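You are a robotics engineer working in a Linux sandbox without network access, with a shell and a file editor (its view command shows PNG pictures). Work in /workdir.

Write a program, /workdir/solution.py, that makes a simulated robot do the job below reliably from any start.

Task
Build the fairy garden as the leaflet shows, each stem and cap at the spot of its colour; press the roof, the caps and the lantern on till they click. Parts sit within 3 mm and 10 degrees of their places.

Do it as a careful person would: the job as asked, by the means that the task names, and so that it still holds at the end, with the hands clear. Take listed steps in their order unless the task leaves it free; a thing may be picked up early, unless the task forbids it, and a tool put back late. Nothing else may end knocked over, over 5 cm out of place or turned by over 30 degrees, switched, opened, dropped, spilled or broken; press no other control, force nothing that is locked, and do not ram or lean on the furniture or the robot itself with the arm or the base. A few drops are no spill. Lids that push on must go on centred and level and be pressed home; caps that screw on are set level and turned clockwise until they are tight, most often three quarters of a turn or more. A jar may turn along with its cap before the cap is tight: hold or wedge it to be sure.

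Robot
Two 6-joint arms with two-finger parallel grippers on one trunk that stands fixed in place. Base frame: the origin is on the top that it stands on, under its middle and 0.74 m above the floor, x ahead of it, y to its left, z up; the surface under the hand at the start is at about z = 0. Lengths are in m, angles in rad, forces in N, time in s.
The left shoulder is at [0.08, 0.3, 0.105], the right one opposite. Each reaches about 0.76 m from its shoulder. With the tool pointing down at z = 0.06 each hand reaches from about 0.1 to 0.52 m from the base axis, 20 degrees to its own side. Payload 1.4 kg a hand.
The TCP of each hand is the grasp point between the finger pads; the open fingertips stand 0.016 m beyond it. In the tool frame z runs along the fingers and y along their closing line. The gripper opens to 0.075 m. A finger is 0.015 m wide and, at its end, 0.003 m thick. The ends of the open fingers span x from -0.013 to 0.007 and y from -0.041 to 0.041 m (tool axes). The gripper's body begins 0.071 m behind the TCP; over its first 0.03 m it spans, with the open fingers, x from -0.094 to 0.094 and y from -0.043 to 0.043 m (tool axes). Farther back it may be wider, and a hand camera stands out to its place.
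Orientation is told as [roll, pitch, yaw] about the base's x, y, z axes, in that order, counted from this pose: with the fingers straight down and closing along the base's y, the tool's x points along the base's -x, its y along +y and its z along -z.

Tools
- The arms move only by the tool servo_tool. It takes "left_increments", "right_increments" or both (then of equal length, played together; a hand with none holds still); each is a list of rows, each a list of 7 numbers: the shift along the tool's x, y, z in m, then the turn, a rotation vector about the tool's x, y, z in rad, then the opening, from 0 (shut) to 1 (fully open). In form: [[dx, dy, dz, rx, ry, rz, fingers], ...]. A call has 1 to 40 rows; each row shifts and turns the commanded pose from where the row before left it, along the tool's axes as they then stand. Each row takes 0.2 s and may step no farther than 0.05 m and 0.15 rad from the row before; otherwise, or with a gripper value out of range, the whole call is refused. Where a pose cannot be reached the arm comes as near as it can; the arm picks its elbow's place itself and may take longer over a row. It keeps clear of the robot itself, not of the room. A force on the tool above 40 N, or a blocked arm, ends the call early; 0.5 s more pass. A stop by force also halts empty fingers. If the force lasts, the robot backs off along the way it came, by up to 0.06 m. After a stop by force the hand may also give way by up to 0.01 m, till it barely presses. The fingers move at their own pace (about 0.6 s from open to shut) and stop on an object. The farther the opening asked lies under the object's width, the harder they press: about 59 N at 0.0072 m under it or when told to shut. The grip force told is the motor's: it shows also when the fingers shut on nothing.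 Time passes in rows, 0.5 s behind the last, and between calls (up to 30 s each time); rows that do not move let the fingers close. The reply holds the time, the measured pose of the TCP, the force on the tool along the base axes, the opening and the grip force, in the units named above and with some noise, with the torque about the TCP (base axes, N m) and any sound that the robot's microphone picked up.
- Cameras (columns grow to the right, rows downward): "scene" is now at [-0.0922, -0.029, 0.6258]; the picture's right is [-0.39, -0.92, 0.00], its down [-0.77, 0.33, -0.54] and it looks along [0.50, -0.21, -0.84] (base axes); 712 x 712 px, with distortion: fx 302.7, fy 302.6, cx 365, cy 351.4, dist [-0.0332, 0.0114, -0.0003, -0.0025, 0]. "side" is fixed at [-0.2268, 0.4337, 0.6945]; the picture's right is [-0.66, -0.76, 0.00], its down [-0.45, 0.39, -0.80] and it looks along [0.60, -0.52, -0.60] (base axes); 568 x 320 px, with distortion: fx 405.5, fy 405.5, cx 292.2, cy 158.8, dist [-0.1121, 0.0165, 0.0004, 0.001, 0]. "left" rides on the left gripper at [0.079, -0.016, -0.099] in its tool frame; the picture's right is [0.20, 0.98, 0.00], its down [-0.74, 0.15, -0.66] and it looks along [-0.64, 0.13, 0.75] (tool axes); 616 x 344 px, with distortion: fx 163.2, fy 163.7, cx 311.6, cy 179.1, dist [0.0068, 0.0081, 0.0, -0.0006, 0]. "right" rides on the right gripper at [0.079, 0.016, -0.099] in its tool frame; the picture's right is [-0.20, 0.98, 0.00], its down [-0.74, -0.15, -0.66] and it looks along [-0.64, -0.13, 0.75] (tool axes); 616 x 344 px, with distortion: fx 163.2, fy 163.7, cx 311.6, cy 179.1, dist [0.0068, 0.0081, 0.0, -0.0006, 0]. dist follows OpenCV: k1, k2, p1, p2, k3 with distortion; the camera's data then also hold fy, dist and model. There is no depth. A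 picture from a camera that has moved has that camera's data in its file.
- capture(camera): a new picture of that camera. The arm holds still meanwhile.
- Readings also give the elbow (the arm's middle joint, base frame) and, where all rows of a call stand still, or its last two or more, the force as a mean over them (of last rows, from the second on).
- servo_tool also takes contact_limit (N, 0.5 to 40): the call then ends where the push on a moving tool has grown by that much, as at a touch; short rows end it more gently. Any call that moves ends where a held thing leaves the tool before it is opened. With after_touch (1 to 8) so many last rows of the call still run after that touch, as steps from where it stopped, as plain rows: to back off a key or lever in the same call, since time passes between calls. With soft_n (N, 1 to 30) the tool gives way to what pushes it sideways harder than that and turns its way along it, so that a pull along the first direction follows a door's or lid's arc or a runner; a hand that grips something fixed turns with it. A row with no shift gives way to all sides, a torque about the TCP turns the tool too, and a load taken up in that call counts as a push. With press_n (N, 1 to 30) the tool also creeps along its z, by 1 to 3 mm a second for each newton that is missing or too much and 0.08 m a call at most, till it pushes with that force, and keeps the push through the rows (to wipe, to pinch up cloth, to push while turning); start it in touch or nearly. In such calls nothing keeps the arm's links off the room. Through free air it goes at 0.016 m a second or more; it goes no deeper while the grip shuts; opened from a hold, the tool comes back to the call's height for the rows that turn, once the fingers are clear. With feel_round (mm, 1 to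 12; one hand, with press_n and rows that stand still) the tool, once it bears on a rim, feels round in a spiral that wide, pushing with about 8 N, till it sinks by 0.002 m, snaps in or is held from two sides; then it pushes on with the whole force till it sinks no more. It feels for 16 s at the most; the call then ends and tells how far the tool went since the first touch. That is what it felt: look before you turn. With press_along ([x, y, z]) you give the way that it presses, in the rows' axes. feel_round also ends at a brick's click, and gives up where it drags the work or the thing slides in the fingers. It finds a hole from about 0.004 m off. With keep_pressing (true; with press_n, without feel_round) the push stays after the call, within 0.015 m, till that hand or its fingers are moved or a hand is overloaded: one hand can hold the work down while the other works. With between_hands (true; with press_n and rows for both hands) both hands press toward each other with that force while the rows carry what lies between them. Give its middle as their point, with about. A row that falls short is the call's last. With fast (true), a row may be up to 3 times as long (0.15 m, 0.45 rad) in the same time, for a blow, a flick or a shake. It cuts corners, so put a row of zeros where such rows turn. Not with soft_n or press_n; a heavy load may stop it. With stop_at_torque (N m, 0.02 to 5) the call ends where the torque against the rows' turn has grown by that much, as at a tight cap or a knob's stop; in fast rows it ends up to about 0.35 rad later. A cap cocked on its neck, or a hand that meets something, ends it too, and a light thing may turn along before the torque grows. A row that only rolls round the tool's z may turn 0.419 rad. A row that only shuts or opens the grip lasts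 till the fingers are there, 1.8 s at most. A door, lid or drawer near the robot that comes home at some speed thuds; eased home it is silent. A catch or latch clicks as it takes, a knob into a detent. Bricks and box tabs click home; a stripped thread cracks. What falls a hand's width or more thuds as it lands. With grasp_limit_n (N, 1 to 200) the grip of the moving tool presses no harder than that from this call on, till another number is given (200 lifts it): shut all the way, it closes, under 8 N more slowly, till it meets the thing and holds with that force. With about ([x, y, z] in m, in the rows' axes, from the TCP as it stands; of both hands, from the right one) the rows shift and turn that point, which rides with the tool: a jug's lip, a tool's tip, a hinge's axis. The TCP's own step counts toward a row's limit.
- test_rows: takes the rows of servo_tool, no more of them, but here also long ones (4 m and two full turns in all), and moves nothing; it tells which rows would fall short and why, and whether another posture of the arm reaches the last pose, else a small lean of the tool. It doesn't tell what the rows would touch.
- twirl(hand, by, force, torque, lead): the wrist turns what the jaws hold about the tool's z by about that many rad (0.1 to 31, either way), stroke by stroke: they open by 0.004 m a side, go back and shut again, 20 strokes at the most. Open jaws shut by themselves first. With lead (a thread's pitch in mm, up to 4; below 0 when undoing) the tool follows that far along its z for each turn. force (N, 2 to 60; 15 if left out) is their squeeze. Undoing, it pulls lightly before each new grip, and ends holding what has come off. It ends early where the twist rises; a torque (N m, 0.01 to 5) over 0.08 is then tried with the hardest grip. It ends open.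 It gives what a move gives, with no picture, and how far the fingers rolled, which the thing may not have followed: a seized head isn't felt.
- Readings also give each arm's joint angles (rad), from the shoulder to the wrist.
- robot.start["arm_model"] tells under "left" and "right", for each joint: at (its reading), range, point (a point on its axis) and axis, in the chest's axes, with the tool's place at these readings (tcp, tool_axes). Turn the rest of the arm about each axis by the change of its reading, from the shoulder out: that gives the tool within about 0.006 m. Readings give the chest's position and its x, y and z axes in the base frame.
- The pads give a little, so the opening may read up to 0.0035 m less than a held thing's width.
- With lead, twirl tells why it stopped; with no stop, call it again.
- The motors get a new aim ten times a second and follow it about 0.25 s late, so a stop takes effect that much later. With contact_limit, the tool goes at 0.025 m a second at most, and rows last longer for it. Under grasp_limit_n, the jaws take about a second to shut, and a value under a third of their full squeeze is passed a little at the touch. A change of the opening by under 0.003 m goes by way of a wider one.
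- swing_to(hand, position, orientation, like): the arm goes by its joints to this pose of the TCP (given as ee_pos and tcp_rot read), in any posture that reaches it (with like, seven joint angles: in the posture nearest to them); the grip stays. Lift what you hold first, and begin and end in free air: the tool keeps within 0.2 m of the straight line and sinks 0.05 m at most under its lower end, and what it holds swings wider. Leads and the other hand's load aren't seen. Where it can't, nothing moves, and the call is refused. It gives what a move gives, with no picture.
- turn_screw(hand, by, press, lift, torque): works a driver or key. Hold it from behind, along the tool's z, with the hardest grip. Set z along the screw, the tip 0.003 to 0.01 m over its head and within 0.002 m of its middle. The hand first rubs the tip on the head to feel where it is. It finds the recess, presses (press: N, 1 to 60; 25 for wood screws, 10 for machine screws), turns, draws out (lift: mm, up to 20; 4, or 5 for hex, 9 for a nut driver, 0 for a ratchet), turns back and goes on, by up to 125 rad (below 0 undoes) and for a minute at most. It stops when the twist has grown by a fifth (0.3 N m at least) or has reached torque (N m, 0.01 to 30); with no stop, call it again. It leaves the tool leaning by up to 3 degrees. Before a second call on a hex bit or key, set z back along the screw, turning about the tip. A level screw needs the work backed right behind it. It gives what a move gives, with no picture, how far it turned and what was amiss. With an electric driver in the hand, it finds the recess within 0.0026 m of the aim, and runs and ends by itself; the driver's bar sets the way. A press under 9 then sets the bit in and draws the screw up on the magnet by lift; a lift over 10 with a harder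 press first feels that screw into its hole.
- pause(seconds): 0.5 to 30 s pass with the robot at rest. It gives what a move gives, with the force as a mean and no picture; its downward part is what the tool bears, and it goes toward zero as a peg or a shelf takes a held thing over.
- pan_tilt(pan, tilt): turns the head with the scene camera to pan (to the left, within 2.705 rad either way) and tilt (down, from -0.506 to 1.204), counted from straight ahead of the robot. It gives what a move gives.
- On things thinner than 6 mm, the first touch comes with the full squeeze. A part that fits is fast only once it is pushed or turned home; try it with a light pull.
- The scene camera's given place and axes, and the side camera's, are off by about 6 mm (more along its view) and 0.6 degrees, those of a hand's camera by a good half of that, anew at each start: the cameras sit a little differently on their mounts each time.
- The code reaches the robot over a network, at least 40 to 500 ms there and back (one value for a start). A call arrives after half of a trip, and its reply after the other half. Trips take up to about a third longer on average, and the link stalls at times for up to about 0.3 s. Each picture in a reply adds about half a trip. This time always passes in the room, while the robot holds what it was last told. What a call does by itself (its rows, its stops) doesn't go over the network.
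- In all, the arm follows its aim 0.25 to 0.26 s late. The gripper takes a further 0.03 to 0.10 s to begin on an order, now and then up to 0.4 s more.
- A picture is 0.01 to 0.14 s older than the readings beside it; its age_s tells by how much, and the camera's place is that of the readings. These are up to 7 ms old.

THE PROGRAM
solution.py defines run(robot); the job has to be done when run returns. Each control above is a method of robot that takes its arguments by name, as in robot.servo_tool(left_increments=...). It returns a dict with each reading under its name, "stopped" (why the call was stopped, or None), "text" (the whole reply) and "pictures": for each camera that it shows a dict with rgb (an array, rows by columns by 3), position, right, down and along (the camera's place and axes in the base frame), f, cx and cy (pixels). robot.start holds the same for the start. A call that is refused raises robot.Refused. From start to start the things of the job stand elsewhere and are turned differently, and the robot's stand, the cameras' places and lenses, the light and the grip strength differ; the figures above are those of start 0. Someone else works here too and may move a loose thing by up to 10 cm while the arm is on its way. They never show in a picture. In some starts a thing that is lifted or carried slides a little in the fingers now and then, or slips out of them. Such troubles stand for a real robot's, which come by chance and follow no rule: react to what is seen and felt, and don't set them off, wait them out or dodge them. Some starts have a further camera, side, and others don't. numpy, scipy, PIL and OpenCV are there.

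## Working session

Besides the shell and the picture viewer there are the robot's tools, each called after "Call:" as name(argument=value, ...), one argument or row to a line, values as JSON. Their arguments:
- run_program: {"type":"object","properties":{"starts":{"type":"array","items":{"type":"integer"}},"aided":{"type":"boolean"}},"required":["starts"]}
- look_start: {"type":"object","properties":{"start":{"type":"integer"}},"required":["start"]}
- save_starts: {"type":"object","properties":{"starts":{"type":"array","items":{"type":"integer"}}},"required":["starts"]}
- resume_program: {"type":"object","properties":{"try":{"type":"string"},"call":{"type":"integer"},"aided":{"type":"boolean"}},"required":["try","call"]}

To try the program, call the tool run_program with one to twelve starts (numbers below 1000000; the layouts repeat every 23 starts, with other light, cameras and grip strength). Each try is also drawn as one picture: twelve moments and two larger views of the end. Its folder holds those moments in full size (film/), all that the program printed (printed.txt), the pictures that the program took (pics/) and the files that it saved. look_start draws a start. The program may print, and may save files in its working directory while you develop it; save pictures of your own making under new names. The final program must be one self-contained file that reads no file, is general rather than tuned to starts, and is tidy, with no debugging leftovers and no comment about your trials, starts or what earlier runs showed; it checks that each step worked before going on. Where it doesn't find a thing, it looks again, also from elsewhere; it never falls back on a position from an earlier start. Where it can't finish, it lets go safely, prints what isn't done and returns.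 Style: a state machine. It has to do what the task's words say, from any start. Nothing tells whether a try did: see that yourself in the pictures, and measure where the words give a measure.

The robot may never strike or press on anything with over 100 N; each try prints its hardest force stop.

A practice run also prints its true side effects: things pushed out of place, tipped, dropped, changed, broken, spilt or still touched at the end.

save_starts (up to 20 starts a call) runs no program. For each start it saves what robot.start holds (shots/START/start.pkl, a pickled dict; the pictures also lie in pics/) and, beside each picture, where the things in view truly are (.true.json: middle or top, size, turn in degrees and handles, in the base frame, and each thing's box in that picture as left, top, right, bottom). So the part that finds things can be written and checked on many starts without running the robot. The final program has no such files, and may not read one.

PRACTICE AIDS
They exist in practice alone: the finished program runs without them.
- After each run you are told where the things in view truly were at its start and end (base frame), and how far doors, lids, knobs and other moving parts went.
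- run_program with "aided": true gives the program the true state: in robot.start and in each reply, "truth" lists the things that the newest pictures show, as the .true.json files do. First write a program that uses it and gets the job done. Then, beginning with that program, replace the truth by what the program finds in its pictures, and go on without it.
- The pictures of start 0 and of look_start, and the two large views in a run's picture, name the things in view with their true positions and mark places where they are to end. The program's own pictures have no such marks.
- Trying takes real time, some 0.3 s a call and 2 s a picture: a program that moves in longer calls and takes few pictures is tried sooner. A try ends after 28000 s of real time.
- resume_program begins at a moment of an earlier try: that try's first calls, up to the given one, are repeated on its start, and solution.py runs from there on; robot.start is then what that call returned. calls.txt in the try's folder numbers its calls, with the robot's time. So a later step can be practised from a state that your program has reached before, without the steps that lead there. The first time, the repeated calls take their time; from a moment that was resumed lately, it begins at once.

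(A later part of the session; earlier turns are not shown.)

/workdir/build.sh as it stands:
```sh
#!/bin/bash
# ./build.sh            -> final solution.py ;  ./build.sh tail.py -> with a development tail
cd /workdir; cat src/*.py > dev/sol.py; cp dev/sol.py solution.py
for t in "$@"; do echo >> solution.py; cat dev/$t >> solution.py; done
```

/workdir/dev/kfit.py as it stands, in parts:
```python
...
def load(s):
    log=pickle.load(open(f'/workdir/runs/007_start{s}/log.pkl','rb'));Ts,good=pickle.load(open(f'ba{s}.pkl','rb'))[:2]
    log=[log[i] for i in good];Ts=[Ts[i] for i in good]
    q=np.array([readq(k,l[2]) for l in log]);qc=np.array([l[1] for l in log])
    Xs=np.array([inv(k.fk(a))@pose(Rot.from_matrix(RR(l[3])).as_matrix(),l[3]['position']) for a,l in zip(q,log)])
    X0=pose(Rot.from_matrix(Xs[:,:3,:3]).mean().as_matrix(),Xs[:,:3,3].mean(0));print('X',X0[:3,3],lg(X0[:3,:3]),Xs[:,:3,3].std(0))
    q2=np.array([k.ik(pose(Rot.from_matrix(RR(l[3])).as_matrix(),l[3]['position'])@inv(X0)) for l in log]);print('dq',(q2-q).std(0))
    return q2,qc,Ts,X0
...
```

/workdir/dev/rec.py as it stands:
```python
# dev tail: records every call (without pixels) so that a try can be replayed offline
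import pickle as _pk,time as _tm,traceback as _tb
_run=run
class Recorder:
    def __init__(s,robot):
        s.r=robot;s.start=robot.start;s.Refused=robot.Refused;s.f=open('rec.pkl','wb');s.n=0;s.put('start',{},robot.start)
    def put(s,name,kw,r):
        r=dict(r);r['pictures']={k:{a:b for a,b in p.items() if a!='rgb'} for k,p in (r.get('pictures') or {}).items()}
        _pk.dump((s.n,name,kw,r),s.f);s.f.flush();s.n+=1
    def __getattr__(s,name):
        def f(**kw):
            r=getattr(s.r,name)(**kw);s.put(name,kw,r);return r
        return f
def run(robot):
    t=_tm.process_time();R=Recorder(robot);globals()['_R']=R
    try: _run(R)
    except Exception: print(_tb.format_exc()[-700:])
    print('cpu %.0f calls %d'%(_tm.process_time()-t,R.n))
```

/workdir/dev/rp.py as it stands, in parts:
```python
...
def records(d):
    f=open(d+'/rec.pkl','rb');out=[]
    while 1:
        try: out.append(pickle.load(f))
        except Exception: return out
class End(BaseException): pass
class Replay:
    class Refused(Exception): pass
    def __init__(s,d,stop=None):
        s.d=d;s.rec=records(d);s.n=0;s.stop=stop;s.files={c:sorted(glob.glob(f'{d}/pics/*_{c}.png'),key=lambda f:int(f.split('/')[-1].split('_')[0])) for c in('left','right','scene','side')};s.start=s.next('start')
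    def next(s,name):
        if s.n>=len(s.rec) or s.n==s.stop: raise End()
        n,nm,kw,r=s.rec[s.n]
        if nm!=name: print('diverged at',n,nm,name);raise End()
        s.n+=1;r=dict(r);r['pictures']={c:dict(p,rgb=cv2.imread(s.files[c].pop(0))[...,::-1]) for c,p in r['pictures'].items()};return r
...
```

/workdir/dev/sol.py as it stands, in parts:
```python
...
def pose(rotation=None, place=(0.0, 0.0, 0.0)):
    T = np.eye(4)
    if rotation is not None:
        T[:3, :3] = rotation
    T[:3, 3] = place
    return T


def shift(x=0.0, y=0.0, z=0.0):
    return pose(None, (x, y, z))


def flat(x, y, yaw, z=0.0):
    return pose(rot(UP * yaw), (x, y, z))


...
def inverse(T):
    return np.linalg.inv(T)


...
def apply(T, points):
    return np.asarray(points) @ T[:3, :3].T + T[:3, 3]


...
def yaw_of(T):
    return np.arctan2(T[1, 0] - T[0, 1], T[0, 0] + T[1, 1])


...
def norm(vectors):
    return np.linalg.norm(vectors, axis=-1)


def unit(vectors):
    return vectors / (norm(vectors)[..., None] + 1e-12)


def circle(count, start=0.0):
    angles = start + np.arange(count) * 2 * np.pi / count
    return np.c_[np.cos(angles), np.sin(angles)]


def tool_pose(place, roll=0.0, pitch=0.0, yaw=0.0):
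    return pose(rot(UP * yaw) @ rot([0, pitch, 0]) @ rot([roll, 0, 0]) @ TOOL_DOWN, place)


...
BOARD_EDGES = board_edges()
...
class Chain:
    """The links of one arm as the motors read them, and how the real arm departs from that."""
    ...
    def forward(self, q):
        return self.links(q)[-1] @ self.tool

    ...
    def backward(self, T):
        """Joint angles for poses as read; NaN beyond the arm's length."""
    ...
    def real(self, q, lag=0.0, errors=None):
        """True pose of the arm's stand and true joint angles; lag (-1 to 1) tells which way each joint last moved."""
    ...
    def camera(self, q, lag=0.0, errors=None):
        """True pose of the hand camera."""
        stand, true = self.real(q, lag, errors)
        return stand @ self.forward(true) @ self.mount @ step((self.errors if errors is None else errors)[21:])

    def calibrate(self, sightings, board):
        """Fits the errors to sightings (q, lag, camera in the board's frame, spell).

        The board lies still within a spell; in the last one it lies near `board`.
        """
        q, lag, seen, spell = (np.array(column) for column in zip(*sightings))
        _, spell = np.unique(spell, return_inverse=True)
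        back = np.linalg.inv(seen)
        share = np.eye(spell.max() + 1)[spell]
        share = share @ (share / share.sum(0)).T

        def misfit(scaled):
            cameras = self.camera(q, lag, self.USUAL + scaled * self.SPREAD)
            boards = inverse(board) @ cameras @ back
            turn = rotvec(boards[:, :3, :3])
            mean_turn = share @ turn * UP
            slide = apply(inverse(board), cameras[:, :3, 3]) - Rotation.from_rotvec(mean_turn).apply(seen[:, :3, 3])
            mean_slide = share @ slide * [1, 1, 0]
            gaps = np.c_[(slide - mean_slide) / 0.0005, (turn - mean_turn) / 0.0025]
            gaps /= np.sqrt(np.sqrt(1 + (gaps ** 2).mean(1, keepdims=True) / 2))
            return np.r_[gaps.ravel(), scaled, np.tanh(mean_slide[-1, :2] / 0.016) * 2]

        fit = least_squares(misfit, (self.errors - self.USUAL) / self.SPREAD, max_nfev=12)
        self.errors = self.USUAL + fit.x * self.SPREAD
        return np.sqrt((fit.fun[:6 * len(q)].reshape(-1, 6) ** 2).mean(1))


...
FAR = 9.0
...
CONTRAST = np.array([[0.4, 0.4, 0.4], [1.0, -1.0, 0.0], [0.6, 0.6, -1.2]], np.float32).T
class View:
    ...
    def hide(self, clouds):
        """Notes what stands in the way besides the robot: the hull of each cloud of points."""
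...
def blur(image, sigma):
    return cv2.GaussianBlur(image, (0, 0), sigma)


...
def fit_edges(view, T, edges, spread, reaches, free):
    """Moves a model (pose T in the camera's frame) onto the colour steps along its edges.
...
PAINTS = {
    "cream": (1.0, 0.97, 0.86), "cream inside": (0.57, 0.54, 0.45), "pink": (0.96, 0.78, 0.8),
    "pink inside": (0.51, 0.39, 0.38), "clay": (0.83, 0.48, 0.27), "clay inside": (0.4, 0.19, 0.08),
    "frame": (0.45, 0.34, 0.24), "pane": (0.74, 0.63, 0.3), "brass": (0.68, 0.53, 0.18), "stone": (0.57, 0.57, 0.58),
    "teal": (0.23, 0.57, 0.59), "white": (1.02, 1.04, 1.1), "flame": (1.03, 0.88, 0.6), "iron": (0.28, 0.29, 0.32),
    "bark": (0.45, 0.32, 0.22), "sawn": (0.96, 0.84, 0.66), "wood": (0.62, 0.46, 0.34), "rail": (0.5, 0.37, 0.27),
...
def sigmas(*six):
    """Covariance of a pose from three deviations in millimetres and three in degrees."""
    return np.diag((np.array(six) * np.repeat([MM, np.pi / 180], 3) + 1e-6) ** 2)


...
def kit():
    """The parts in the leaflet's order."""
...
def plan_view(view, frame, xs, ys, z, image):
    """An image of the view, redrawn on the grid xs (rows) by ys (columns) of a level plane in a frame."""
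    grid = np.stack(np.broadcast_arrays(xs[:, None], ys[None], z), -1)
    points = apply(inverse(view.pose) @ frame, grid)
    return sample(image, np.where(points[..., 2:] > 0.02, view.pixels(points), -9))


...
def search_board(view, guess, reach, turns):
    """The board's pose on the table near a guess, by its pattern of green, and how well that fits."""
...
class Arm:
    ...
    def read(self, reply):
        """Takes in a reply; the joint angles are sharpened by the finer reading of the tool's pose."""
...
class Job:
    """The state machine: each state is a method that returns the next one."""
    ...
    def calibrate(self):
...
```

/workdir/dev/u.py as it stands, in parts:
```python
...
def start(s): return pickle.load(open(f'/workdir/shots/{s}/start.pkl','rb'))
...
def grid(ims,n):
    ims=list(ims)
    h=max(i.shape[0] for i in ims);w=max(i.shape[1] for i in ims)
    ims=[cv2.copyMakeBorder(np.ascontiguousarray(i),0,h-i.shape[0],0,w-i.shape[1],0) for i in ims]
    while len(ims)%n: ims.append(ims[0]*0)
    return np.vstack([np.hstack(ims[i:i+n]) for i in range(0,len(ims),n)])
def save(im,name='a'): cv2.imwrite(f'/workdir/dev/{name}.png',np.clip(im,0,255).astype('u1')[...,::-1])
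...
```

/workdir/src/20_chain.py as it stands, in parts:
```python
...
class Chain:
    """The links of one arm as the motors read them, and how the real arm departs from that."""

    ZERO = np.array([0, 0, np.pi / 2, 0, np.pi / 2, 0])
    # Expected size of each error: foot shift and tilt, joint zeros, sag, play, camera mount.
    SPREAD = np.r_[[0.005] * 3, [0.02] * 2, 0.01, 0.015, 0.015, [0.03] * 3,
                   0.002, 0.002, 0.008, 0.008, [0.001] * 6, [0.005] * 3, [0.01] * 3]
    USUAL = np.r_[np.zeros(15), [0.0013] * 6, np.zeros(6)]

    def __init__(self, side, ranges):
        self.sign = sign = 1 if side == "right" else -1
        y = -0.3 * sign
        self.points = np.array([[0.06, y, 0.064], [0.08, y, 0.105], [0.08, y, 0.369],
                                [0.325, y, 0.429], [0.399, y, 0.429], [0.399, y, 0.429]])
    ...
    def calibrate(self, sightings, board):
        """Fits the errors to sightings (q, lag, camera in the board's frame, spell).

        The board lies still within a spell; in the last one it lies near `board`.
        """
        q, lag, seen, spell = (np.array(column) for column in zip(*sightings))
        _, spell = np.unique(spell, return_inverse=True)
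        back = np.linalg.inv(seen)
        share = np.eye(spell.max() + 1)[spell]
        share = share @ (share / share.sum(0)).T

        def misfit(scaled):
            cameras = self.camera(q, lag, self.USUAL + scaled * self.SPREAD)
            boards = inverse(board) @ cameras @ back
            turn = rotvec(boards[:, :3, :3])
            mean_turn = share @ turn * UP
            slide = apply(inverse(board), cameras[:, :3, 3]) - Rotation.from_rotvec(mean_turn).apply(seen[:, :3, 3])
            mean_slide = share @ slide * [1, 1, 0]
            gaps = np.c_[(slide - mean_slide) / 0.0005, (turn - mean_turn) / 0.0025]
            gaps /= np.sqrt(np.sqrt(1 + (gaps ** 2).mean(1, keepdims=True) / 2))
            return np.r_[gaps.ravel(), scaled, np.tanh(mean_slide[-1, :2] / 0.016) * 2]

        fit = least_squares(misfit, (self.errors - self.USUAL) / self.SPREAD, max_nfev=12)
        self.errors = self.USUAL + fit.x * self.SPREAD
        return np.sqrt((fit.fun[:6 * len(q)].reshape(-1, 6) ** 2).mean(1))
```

```bash
cd /workdir
cd dev; export OMP_NUM_THREADS=1 OPENBLAS_NUM_THREADS=1; cat > mk12.py <<'E'
from rp import *
for d in sorted(glob.glob('../runs/012_*')):
    R=Replay(d);J=sol.Job(R);st=J.find_room
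    while st: st=st()
    a=J.arm;res=a.chain.calibrate(a.sightings,J.table.board)
    tb=[t for t in R.start['truth'] if t['name']=='garden base'][0]
    print(d[-8:],len(a.sightings),res.round(1),((J.table.board[:2,3]-tb['centre'][:2])*1000).round(1),np.degrees(sol.yaw_of(J.table.board)).round(1),tb['yaw'])
    for v in J.views: v.pose=a.chain.camera(v.q,v.lag)
    for v in J.views+[J.scene]: v.rgb=v.rgb.astype('f2');v.depth=v.free=None
    pickle.dump((J.views,J.scene,J.table.board,J.table.fixtures,R.start['truth'],a.chain),open('/tmp/s%s.pkl'%d.split('start')[1],'wb'))
E
python mk12.py
```

```text
start100 10 [0.3 0.3 0.4 0.3 1.6 0.8 0.5 1.2 0.8 0.4] [-9.6 -6.4] -84.4 -84.0
start101 11 [0.5 0.5 0.6 0.9 0.7 1.  0.9 1.  0.5 1.  1. ] [-8.6 -3.6] -90.5 -90.0
start105 8 [0.6 0.4 0.7 0.4 0.6 0.8 0.6 0.9] [-11.5  -6.1] -82.7 -82.0
start108 8 [0.5 0.5 0.8 0.6 1.1 0.8 0.7 0.8] [-3.1  9.7] -96.8 -98.0
start109 10 [0.4 0.5 0.5 0.8 0.4 0.8 0.5 1.  0.6 0.6] [-5.9  4.4] -95.7 -96.0
_start92 9 [0.7 0.5 0.4 0.7 1.2 0.5 0.6 0.4 0.7] [7.4 2.5] -78.0 -78.0
_start94 11 [0.8 0.7 0.5 0.8 0.5 0.5 0.9 0.5 1.  0.7 0.7] [20.6 -1.9] -85.5 -86.0
_start95 11 [0.6 0.8 0.5 0.6 0.6 0.8 0.9 0.5 1.5 1.3 0.6] [ 0.3 -2.6] -83.3 -83.0
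_start98 9 [0.6 0.6 0.4 0.6 0.4 0.5 0.4 0.5 0.7] [-16.2   4.2] -88.9 -89.0
_start99 10 [0.6 0.5 0.5 0.6 1.1 0.6 1.3 1.  0.9 0.7] [-12.4   2.5] -92.2 -93.0
```

```bash
cd /workdir && python - <<'E'
p='src/20_chain.py';s=open(p).read()
s=s.replace("return np.r_[gaps.ravel(), scaled, np.tanh(mean_slide[-1, :2] / 0.016) * 2]","return np.r_[gaps.ravel(), scaled]")
s=s.replace("SPREAD = np.r_[[0.005] * 3,","SPREAD = np.r_[0.001, 0.001, 0.005,")
s=s.replace("The board lies still within a spell; in the last one it lies near `board`.","The board lies level, somewhere near `board`, and still within each spell.")
open(p,'w').write(s)
E
./build.sh; cd dev; export OMP_NUM_THREADS=1 OPENBLAS_NUM_THREADS=1; sed -i "s/print(d\[-8:\],len(a.sightings),res.round(1),/print(d[-8:],len(a.sightings),res.max().round(1),(a.chain.errors[2:21]*1000).round().astype(int),/" mk12.py; python mk12.py
```

```text
start100 10 1.6 [ -5   1 -19   0   3   9  30  36 -47   1   0   3   3   2   0   1   2   1   1] [-9.7 -6.6] -84.4 -84.0
start101 11 1.0 [ -4   0 -17   0  -4   5  19  19  -6   2   0   5  14   2   1   1   1   1   1] [-8.7 -3.7] -90.5 -90.0
start105 8 0.9 [ -3  -1   0   0 -10   7  40  28 -72   2   0   4  -1   2   1   1   1   1   2] [-11.5  -6.5] -82.8 -82.0
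start108 8 1.1 [ -2  -2  -8   0   1   5   4 -58  28   1   0   3   3   1   1   1   2   1   1] [-2.9  9.7] -96.8 -98.0
start109 10 1.0 [ -2  -3 -24   0   0  17   2 -37 -23   3   0   8   7   3   0   1   1   1   1] [-6.   4.4] -95.7 -96.0
_start92 9 1.2 [ -3  -1 -15   0   8  -3 -33  -5  32   0  -1   1   4   2   1   1   2   1   1] [7.6 2.6] -78.0 -78.0
_start94 11 1.0 [ -7   0   2   0 -19 -13 -63  -1 -29   2  -2   3   5   1   2   1   2   1   1] [20.3 -2.2] -85.5 -86.0
_start95 11 1.5 [ -2   1 -17   0   2   9  -7  22   8   2  -1   6   5   1   1   1   1   1   1] [ 0.4 -3. ] -83.3 -83.0
_start98 9 0.8 [ -4  -8 -15   0   0   6  51 -44 -75   2   1   4   6   0   1   1   1   2   2] [-16.3   4.2] -88.9 -89.0
_start99 10 1.3 [ -4   2 -22   0   5  -5  44 -33  13   4   1   4   9   1   0   0   1   1   1] [-12.2   2.2] -92.2 -93.0
```

```bash
cd /workdir/dev; export OMP_NUM_THREADS=1 OPENBLAS_NUM_THREADS=1; cat > t5.py <<'E'
from rp import *
from sol import *
ims=[]
for s in(94,98,108):
    rec=records(f'../runs/012_start{s}');ch=Chain('right',rec[0][3]['arm_model']['right']['range'])
    print(s,[((ch.forward(np.delete(r['right_joint angles'],2))[:3,3]-r['right_ee_pos'])*1000).round(1) for n,nm,kw,r in rec[::7] if 'right_ee_pos' in r])
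    views,scene,B,fx,tr,chain=pickle.load(open(f'/tmp/s{s}.pkl','rb'));scene.rgb=scene.rgb.astype('f4');scene.hide([])
    T,C,n,m=fit_edges(scene,inverse(scene.pose)@search_board(scene,B,.04,np.arange(-3,4)*.02)[0],BOARD_EDGES,sigmas(10,10,6,.6,.6,2),(4,3,2,2),scene.free)
    print(n,m,(scene.pose@T)[:3,3],B[:3,3],tr[0]['centre']);scene.pose=B@inverse(T)
    im=np.ascontiguousarray(plan_view(scene,np.eye(4),np.arange(.16,-.08,-.0008),np.arange(.45,-.45,-.0008),.01,scene.rgb)*200)
    for y in(-.3,.3): cv2.rectangle(im,(int((.45-y-.1)/.0008),int((.16-.096)/.0008)),(int((.45-y+.1)/.0008),int((.16-.024)/.0008)),(255,0,0))
    cv2.circle(im,(int(.45/.0008),200),int(.05/.0008),(255,0,0));ims.append(im)
save(grid(ims,1))
E
python t5.py
```

```text
94 [array([ 0.1, -0.5,  0.5]), array([-0.3, -0.2, -0.1]), array([ 0.1,  0.2, -0.2])]
357 450 [ 0.2983 -0.3322 -0.0055] [ 0.3133 -0.3462  0.    ] [0.293, -0.344, 0.015]
98 [array([-0. , -0.2, -0.2]), array([-0.2,  0. , -0.5]), array([0.1, 0.1, 0.3])]
601 620 [ 0.2901 -0.0923  0.0026] [ 0.2717 -0.0818  0.    ] [0.288, -0.086, 0.015]
108 [array([0.1, 0. , 0.1]), array([ 0. ,  0.2, -0.4]), array([ 0.4, -0.2,  0.1])]
527 573 [ 0.3388 -0.2915  0.0004] [ 0.3391 -0.2813  0.    ] [0.342, -0.291, 0.015]
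```

View /workdir/dev/a.png

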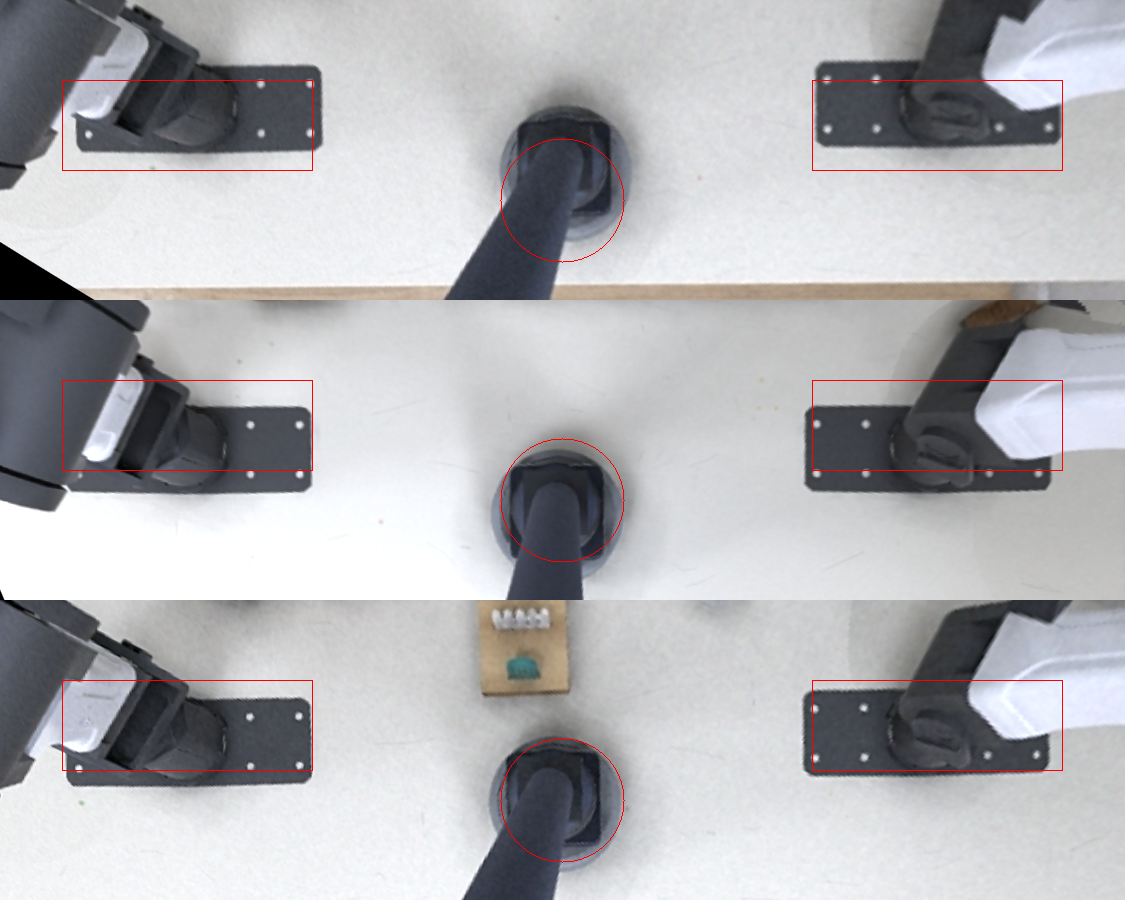

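```bash
cd /workdir/dev; export OMP_NUM_THREADS=1 OPENBLAS_NUM_THREADS=1; cat > t5.py <<'E'
from rp import *
from sol import *
E=[]
for s in(92,94,95,98,99,100,101,105,108,109):
    rec=records(f'../runs/012_start{s}')
    views,scene,B,fx,tr,ch=pickle.load(open(f'/tmp/s{s}.pkl','rb'))
    G=shift(*(np.array(tr[0]['centre'])-B[:3,3])[:2])
    def err(q):
        S,t=ch.real(q);return ((G@S@ch.forward(t))[...,:3,3]-ch.forward(q)[...,:3,3])*1000
    E.append(np.r_[err(np.delete(rec[0][3]['right_joint angles'],2)),err(ch.backward(tool_pose([.4,-.3,.11]))),err(ch.backward(tool_pose([.35,-.2,.06]))),err(np.array([v.q for v in views[:7]])).mean(0)])
E=np.array(E);print(E.round(1));print(E.mean(0).round(1));print(E.std(0).round(1))
E
python t5.py
```

```text
[[  0.   -0.1  -1.8   0.2  -0.2  -1.6   0.2   2.3  -2.   -2.1   1.6   1.7]
 [ -9.6 -15.8  -0.4  -0.2   1.2  -2.5   0.4   7.3  -2.3  -4.8  -0.7   4.4]
 [ -1.3  -0.4  -1.9  -1.4  -0.4  -1.8  -0.5  -0.2  -2.1  -0.4   0.3  -2.2]
 [  1.1   0.6  -0.8   1.1   0.6  -1.   -0.6  -4.4  -1.4   0.6  -7.5  -7.5]
 [ 10.2   9.7  -9.4  -0.1   3.7  -2.   -1.1   0.3  -1.2   2.8   4.7  -3.1]
 [ -2.2   8.9  -4.9  -1.2  -1.6  -2.    0.9  -4.2  -2.7   0.4  -1.1  -6.2]
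 [  0.9   0.2  -0.7   0.9   0.3  -0.7   2.3  -1.5  -1.3   0.2   2.9  -3.8]
 [  0.9  -1.4  -1.6   0.7  -1.3  -1.6   2.3  -4.3  -1.9   0.3   5.1  -6. ]
 [  9.1  -1.1  -5.   -0.2   1.4  -1.9  -3.    0.1  -1.5  -0.4  -0.6  -1.9]
 [ -0.2   1.   -1.2  -0.3   1.   -1.3  -2.2  -1.   -1.4   1.4   2.5  -2.6]]
[ 0.9  0.2 -2.8 -0.1  0.5 -1.6 -0.1 -0.6 -1.8 -0.2  0.7 -2.7]
[5.3 6.5 2.7 0.8 1.4 0.5 1.6 3.4 0.5 2.  3.4 3.4]
```

```bash
cd /workdir && python - <<'E'
p='src/20_chain.py';s=open(p).read()
s=s.replace("SPREAD = np.r_[0.001, 0.001, 0.005,","SPREAD = np.r_[0.02, 0.02, 0.005,")
s=s.replace('''            return np.r_[gaps.ravel(), scaled]''','''            stand, true = self.real(self.backward(home), 0.0, self.USUAL + scaled * self.SPREAD)
            return np.r_[gaps.ravel(), scaled, (stand @ self.forward(true) - home)[:3, 3] / 0.003]''')
s=s.replace('''        back = np.linalg.inv(seen)
''','''        back, home = inverse(seen), tool_pose([0.4, self.foot[1], 0.11])
''')
s=s.replace('''and still within each spell.
''','''and still within each spell.
        The frame is tied to the place that the readings give for a hand straight ahead of the shoulder.
''')
open(p,'w').write(s)
E
cat > src/44_search.py <<'E'


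# ---------------------------------------------------------------- searching the table

LEVELS = 40
COLOURS = (np.indices([LEVELS] * 3).reshape(3, -1).T + 0.5) * 1.3 / LEVELS


def likeness(paint, darkest=0.6):
    """How well each of the COLOURS passes for a paint, lit more or less."""
    paint = np.array(paint)
    light = np.clip(COLOURS @ paint / (paint @ paint), darkest, 1.15)[:, None]
    tint = unit((paint - paint.mean() + 1e-6) @ CONTRAST)
    gap = (COLOURS - light * paint) @ CONTRAST
    along = gap @ tint
    return 1 / (1 + (along / (0.035 + 0.25 * np.ptp(paint))) ** 2 + ((gap ** 2).sum(1) - along ** 2) / (0.035 + 0.08 * np.ptp(paint)) ** 2) ** 2


class Search:
    """The colours that several views show at a grid of places over the table."""

    CELL = 0.004
    HEIGHTS = np.array([0.004, 0.010, 0.016, 0.024, 0.034, 0.046, 0.07, 0.1])

    def __init__(self, views, board):
        self.xs, self.ys = np.arange(0.0, 0.68, self.CELL), board[1, 3] + np.arange(-0.46, 0.56, self.CELL)
        self.places = np.stack(np.broadcast_arrays(self.xs[:, None], self.ys, 0.0), -1)
        self.colours, self.weights = [], []
        for view in views:
            layers = np.array([plan_view(view, shift(), self.xs, self.ys, z, np.dstack([view.rgb, np.float32(view.bare == FAR)]))
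                               for z in self.HEIGHTS])
            index = np.uint16(np.clip(layers[..., :3] * LEVELS / 1.3, 0, LEVELS - 1))
            self.colours.append((index[..., 0] * LEVELS + index[..., 1]) * LEVELS + index[..., 2])
            away = norm(self.places - view.pose[:3, 3])
            self.weights.append(np.float32((layers[..., 3] > 0.99) * view.pose[2, 3] / away / (1 + (away / view.focal[0] / 0.002) ** 4)))
        self.colours, self.weights = np.array(self.colours), np.array(self.weights)

    def share(self, values):
        """The mean, over the views, of a value that is given for each colour."""
        return (np.float32(values)[self.colours] * self.weights).sum(0) / (self.weights.sum(0) + 0.05)

    def candidates(self, part, count):
        """The places where the part's paints stand out most."""
        own = np.max([likeness(PAINTS[paint]) for paint in part.paints], 0)
        share = self.share(own / (own + likeness((1, 1, 1), 0.45) + 0.04))[self.HEIGHTS < part.height - 0.002].mean(0)
        size = part.radius / self.CELL
        score = blur(share, 0.45 * size) - 0.7 * blur(share, 1.3 * size + 2)
        peaks = np.argwhere(score == ndimage.maximum_filter(score, int(size) * 2 + 3))
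        peaks = sorted(peaks, key=lambda peak: -score[tuple(peak)])[:count]
        return [(self.places[tuple(peak)], score[tuple(peak)]) for peak in peaks]

E
./build.sh; cd dev; export OMP_NUM_THREADS=1 OPENBLAS_NUM_THREADS=1;python mk12.py | cut -c1-16,90-; cat > ld.py <<'E'
from rp import *
from sol import *
import time
S=(92,94,95,98,99,100,101,105,108,109)
NM={'door':'cottage door','tea light':'electric tea light','roof':'cottage roof','stump':'tree stump','bridge':'little bridge','fence':'picket fence'}
def load(s):
    views,scene,B,fx,tr,ch=pickle.load(open(f'/tmp/s{s}.pkl','rb'))
    for v in views+[scene]: v.rgb=v.rgb.astype('f4');v.hide([])
    T,C,n,m=fit_edges(scene,inverse(scene.pose)@search_board(scene,B,.04,np.arange(-3,4)*.02)[0],BOARD_EDGES,sigmas(10,10,6,.6,.6,2),(4,3,2,2),scene.free)
    scene.pose=B@inverse(T)
    return views,scene,B,fx,tr,ch
E
cat > t6.py <<'E'
from ld import *
for s in S:
    views,scene,B,fx,tr,ch=load(s);t=time.time();Q=Search(views+[scene],B);t1=time.time();out=''
    for p in kit()[:-2]:
        c=Q.candidates(p,8);tt=[x['centre'][:2] for x in tr if x['name']==NM.get(p.name,p.name)]
        if tt:
            d=[norm(a[:2]-np.array(tt)).min()*1000 for a,b in c];i=int(np.argmin(np.maximum(d,15)));out+=f'{p.name[:5]} {i}/{d[i]:.0f}/{c[i][1]*100:.0f} '
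        else: out+=f'{p.name[:5]} ({c[0][1]*100:.0f},{c[1][1]*100:.0f}) '
    print(s,round(t1-t,1),round(time.time()-t1,1),out)
E
python t6.py
```

```text
start100 10 1.6   1] [1.  1.4] -84.4 -84.0
start101 11 1.0   1] [-1.1 -0.4] -90.5 -90.0
start105 8 1.1 [ 1] [-0.7  0.7] -82.6 -82.0
start108 8 1.1 [ 1] [-0.2 -0.7] -96.8 -98.0
start109 10 0.9   1] [ 0.4 -0.3] -95.5 -96.0
_start92 9 1.1 [ 1] [-0.2  0.8] -77.9 -78.0
_start94 11 1.0   1] [ 0.9 -1. ] -85.5 -86.0
_start95 11 1.5   1] [1.3 0.3] -83.3 -83.0
_start98 9 0.7 [ 2] [-1.2 -0.4] -88.9 -89.0
diverged at 33 c
92 0.6 0.4 door 0/5/28 tea l 2/3/44 lower 0/6/54 upper 0/3/55 roof 0/9/47 chimn 0/2/69 lamp  0/5/48 tall  0/3/53 mediu 1/6/48 short 4/6/36 lante (61,58) purpl (68,45) yello (69,54) blue  (56,54) stump 0/3/67 bridg 0/5/48 fence 7/201/32 
94 0.5 0.3 door 0/1/38 tea l 3/4/43 lower 0/11/48 upper 0/6/53 roof 0/10/50 chimn 0/1/67 lamp  0/1/52 tall  0/4/50 mediu 1/2/49 short 2/7/44 lante (56,56) purpl (67,43) yello (67,49) blue  (60,48) stump 0/3/63 bridg 0/10/45 fence 0/110/37 
95 0.5 0.4 door 4/4/25 tea l 3/3/43 lower 0/13/47 upper 0/5/59 roof 0/18/46 chimn 0/6/67 lamp  0/3/52 tall  0/3/53 mediu 2/8/51 short 4/9/36 lante (59,58) purpl (68,42) yello (69,53) blue  (62,53) stump 0/1/66 bridg 0/4/49 fence 7/216/34 
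98 0.5 0.3 door 0/2/31 tea l 1/7/44 lower 0/11/47 upper 0/8/58 roof 0/18/48 chimn 0/2/72 lamp  3/1/46 tall  0/5/51 mediu 1/8/47 short 4/12/39 lante (52,52) purpl (67,44) yello (67,52) blue  (64,52) stump 0/2/66 bridg 0/7/46 fence 4/128/37 
99 0.5 0.4 door 0/12/35 tea l 0/20/46 lower 0/2/52 upper 0/8/58 roof 0/24/51 chimn 0/13/70 lamp  0/14/52 tall  0/18/48 mediu 1/18/46 short 6/18/30 lante (56,55) purpl (68,40) yello (65,51) blue  (63,50) stump 0/13/61 bridg 0/7/49 fence 2/104/39 
100 0.5 0.3 door 2/4/25 tea l 0/8/41 lower 0/13/51 upper 0/9/52 roof 0/15/50 chimn 0/2/71 lamp  0/7/52 tall  0/4/52 mediu 1/6/50 short 4/10/39 lante (55,53) purpl (67,42) yello (67,51) blue  (59,50) stump 0/1/67 bridg 1/3/39 fence 3/179/33 
101 0.5 0.3 door 0/5/35 tea l 7/6/40 lower 0/15/47 upper 0/12/48 roof 0/11/50 chimn 0/1/72 lamp  0/7/53 tall  0/4/52 mediu 1/13/51 short 2/10/39 lante (59,56) purpl (66,42) yello (66,51) blue  (61,50) stump 0/4/66 bridg 0/3/45 fence 2/316/33 
105 0.5 0.4 door 2/9/26 tea l 0/6/48 lower 0/12/55 upper 0/9/55 roof 0/15/50 chimn 0/3/69 lamp  0/6/51 tall  0/2/49 mediu 1/7/50 short 3/11/39 lante (57,55) purpl (67,44) yello (66,54) blue  (55,55) stump 0/7/64 bridg 0/4/46 fence 0/83/41 
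108 0.5 0.3 door 0/6/31 tea l 0/6/49 lower 0/7/54 upper 0/6/53 roof 0/13/51 chimn 0/3/70 lamp  0/4/53 tall  0/2/48 mediu 1/3/52 short 3/6/40 lante (58,57) purpl (69,44) yello (68,53) blue  (64,54) stump 0/2/65 bridg 0/10/47 fence 0/162/40 
109 0.5 0.4 door 0/2/44 tea l 1/9/46 lower 0/14/55 upper 0/9/55 roof 0/8/49 chimn 0/2/72 lamp  1/2/52 tall  0/1/51 mediu 1/4/52 short 5/7/32 lante (56,55) purpl (66,40) yello (63,50) blue  (58,48) stump 0/2/61 bridg 0/5/47 fence 0/100/42 Traceback (most recent call last):
  File "/workdir/dev/mk12.py", line 4, in <module>
    while st: st=st()
                 ~~^^
  File "/workdir/dev/sol.py", line 1304, in survey
    self.views.append(self.look(self.arm, posture))
                      ~~~~~~~~~^^^^^^^^^^^^^^^^^^^
  File "/workdir/dev/sol.py", line 1245, in look
    self.travel(arm, posture)
    ~~~~~~~~~~~^^^^^^^^^^^^^^
  File "/workdir/dev/sol.py", line 1214, in travel
    stop = arm.follow(path)
  File "/workdir/dev/sol.py", line 1077, in follow
    return self.send(aims + [aims[-1], aims[-1], last], **options)
           ~~~~~~~~~^^^^^^^^^^^^^^^^^^^^^^^^^^^^^^^^^^^^^^^^^^^^^^
  File "/workdir/dev/sol.py", line 1062, in send
    self.read(self.robot.servo_tool(**{self.side + "_increments": rows[first:first + 40]}, **options))
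              ~~~~~~~~~~~~~~~~~~~~~^^^^^^^^^^^^^^^^^^^^^^^^^^^^^^^^^^^^^^^^^^^^^^^^^^^^^^^^^^^^^^^^^^
  File "/workdir/dev/rp.py", line 19, in <lambda>
    def __getattr__(s,name): return lambda **kw:s.next(name)
                                                ~~~~~~^^^^^^
  File "/workdir/dev/rp.py", line 17, in next
    if nm!=name: print('diverged at',n,nm,name);raise End()
                                                ^^^^^^^^^^^
rp.End
```

```bash
cd /workdir && python - <<'E'
p='dev/rp.py';s=open(p).read()
s=s.replace('''        if nm!=name: print('diverged at',n,nm,name);raise End()
''','''        if nm!=name:
            if s.strict: print('diverged at',n,nm,name);raise End()
            if name!='capture': return s.lastr
            s.n+=1;return s.next(name)
        if 'clock' in r and 'left_opening' in r: s.lastr=r
''').replace("def __init__(s,d,stop=None):","def __init__(s,d,stop=None,strict=False):\n        s.strict=strict")
open(p,'w').write(s)
E
cd dev; export OMP_NUM_THREADS=1 OPENBLAS_NUM_THREADS=1; sed -i "s#012_\*#012_start99#" mk12.py; python mk12.py | cut -c1-16,90-; cat > t7.py <<'E'
from ld import *
ims=[]
for s in (92,95,99,105):
    views,scene,B,fx,tr,ch=load(s);Q=Search(views+[scene],B)
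    im=np.dstack([Q.share(COLOURS[:,k])[1] for k in range(3)])
    d=[x for x in tr if 'door' in x['name']][0];P=flat(*d['centre'][:2],np.radians(d['yaw']))
    c=apply(P,[.028,.02,0]);print(im[int(round(c[0]/.004)),int(round((c[1]-Q.ys[0])/.004))])
    ims.append(cv2.resize(im[::-1,::-1]*200,None,fx=2.4,fy=2.4))
    v=min(views,key=lambda v:norm(v.pose[:3,3]-apply(P,[0,0,.1])))
    im=np.ascontiguousarray(plan_view(v,P@flat(0,.06,np.pi/2),np.arange(.102,-.102,-.0005),np.arange(.06,-.06,-.0005),.013,v.rgb)*200);cv2.rectangle(im,(120-70,204-160),(120+70,204+160),(255,0,0));ims[-1]=np.hstack([ims[-1],im[:408]])
save(grid(ims,2))
E
python t7.py
```

```text
_start99 10 1.4   1] [ 0.  -3.1] -92.1 -93.0
[0.7965 0.7065 0.582 ]
[0.7724 0.6789 0.5601]
[0.834  0.7317 0.6108]
[0.8437 0.7728 0.6916]
```

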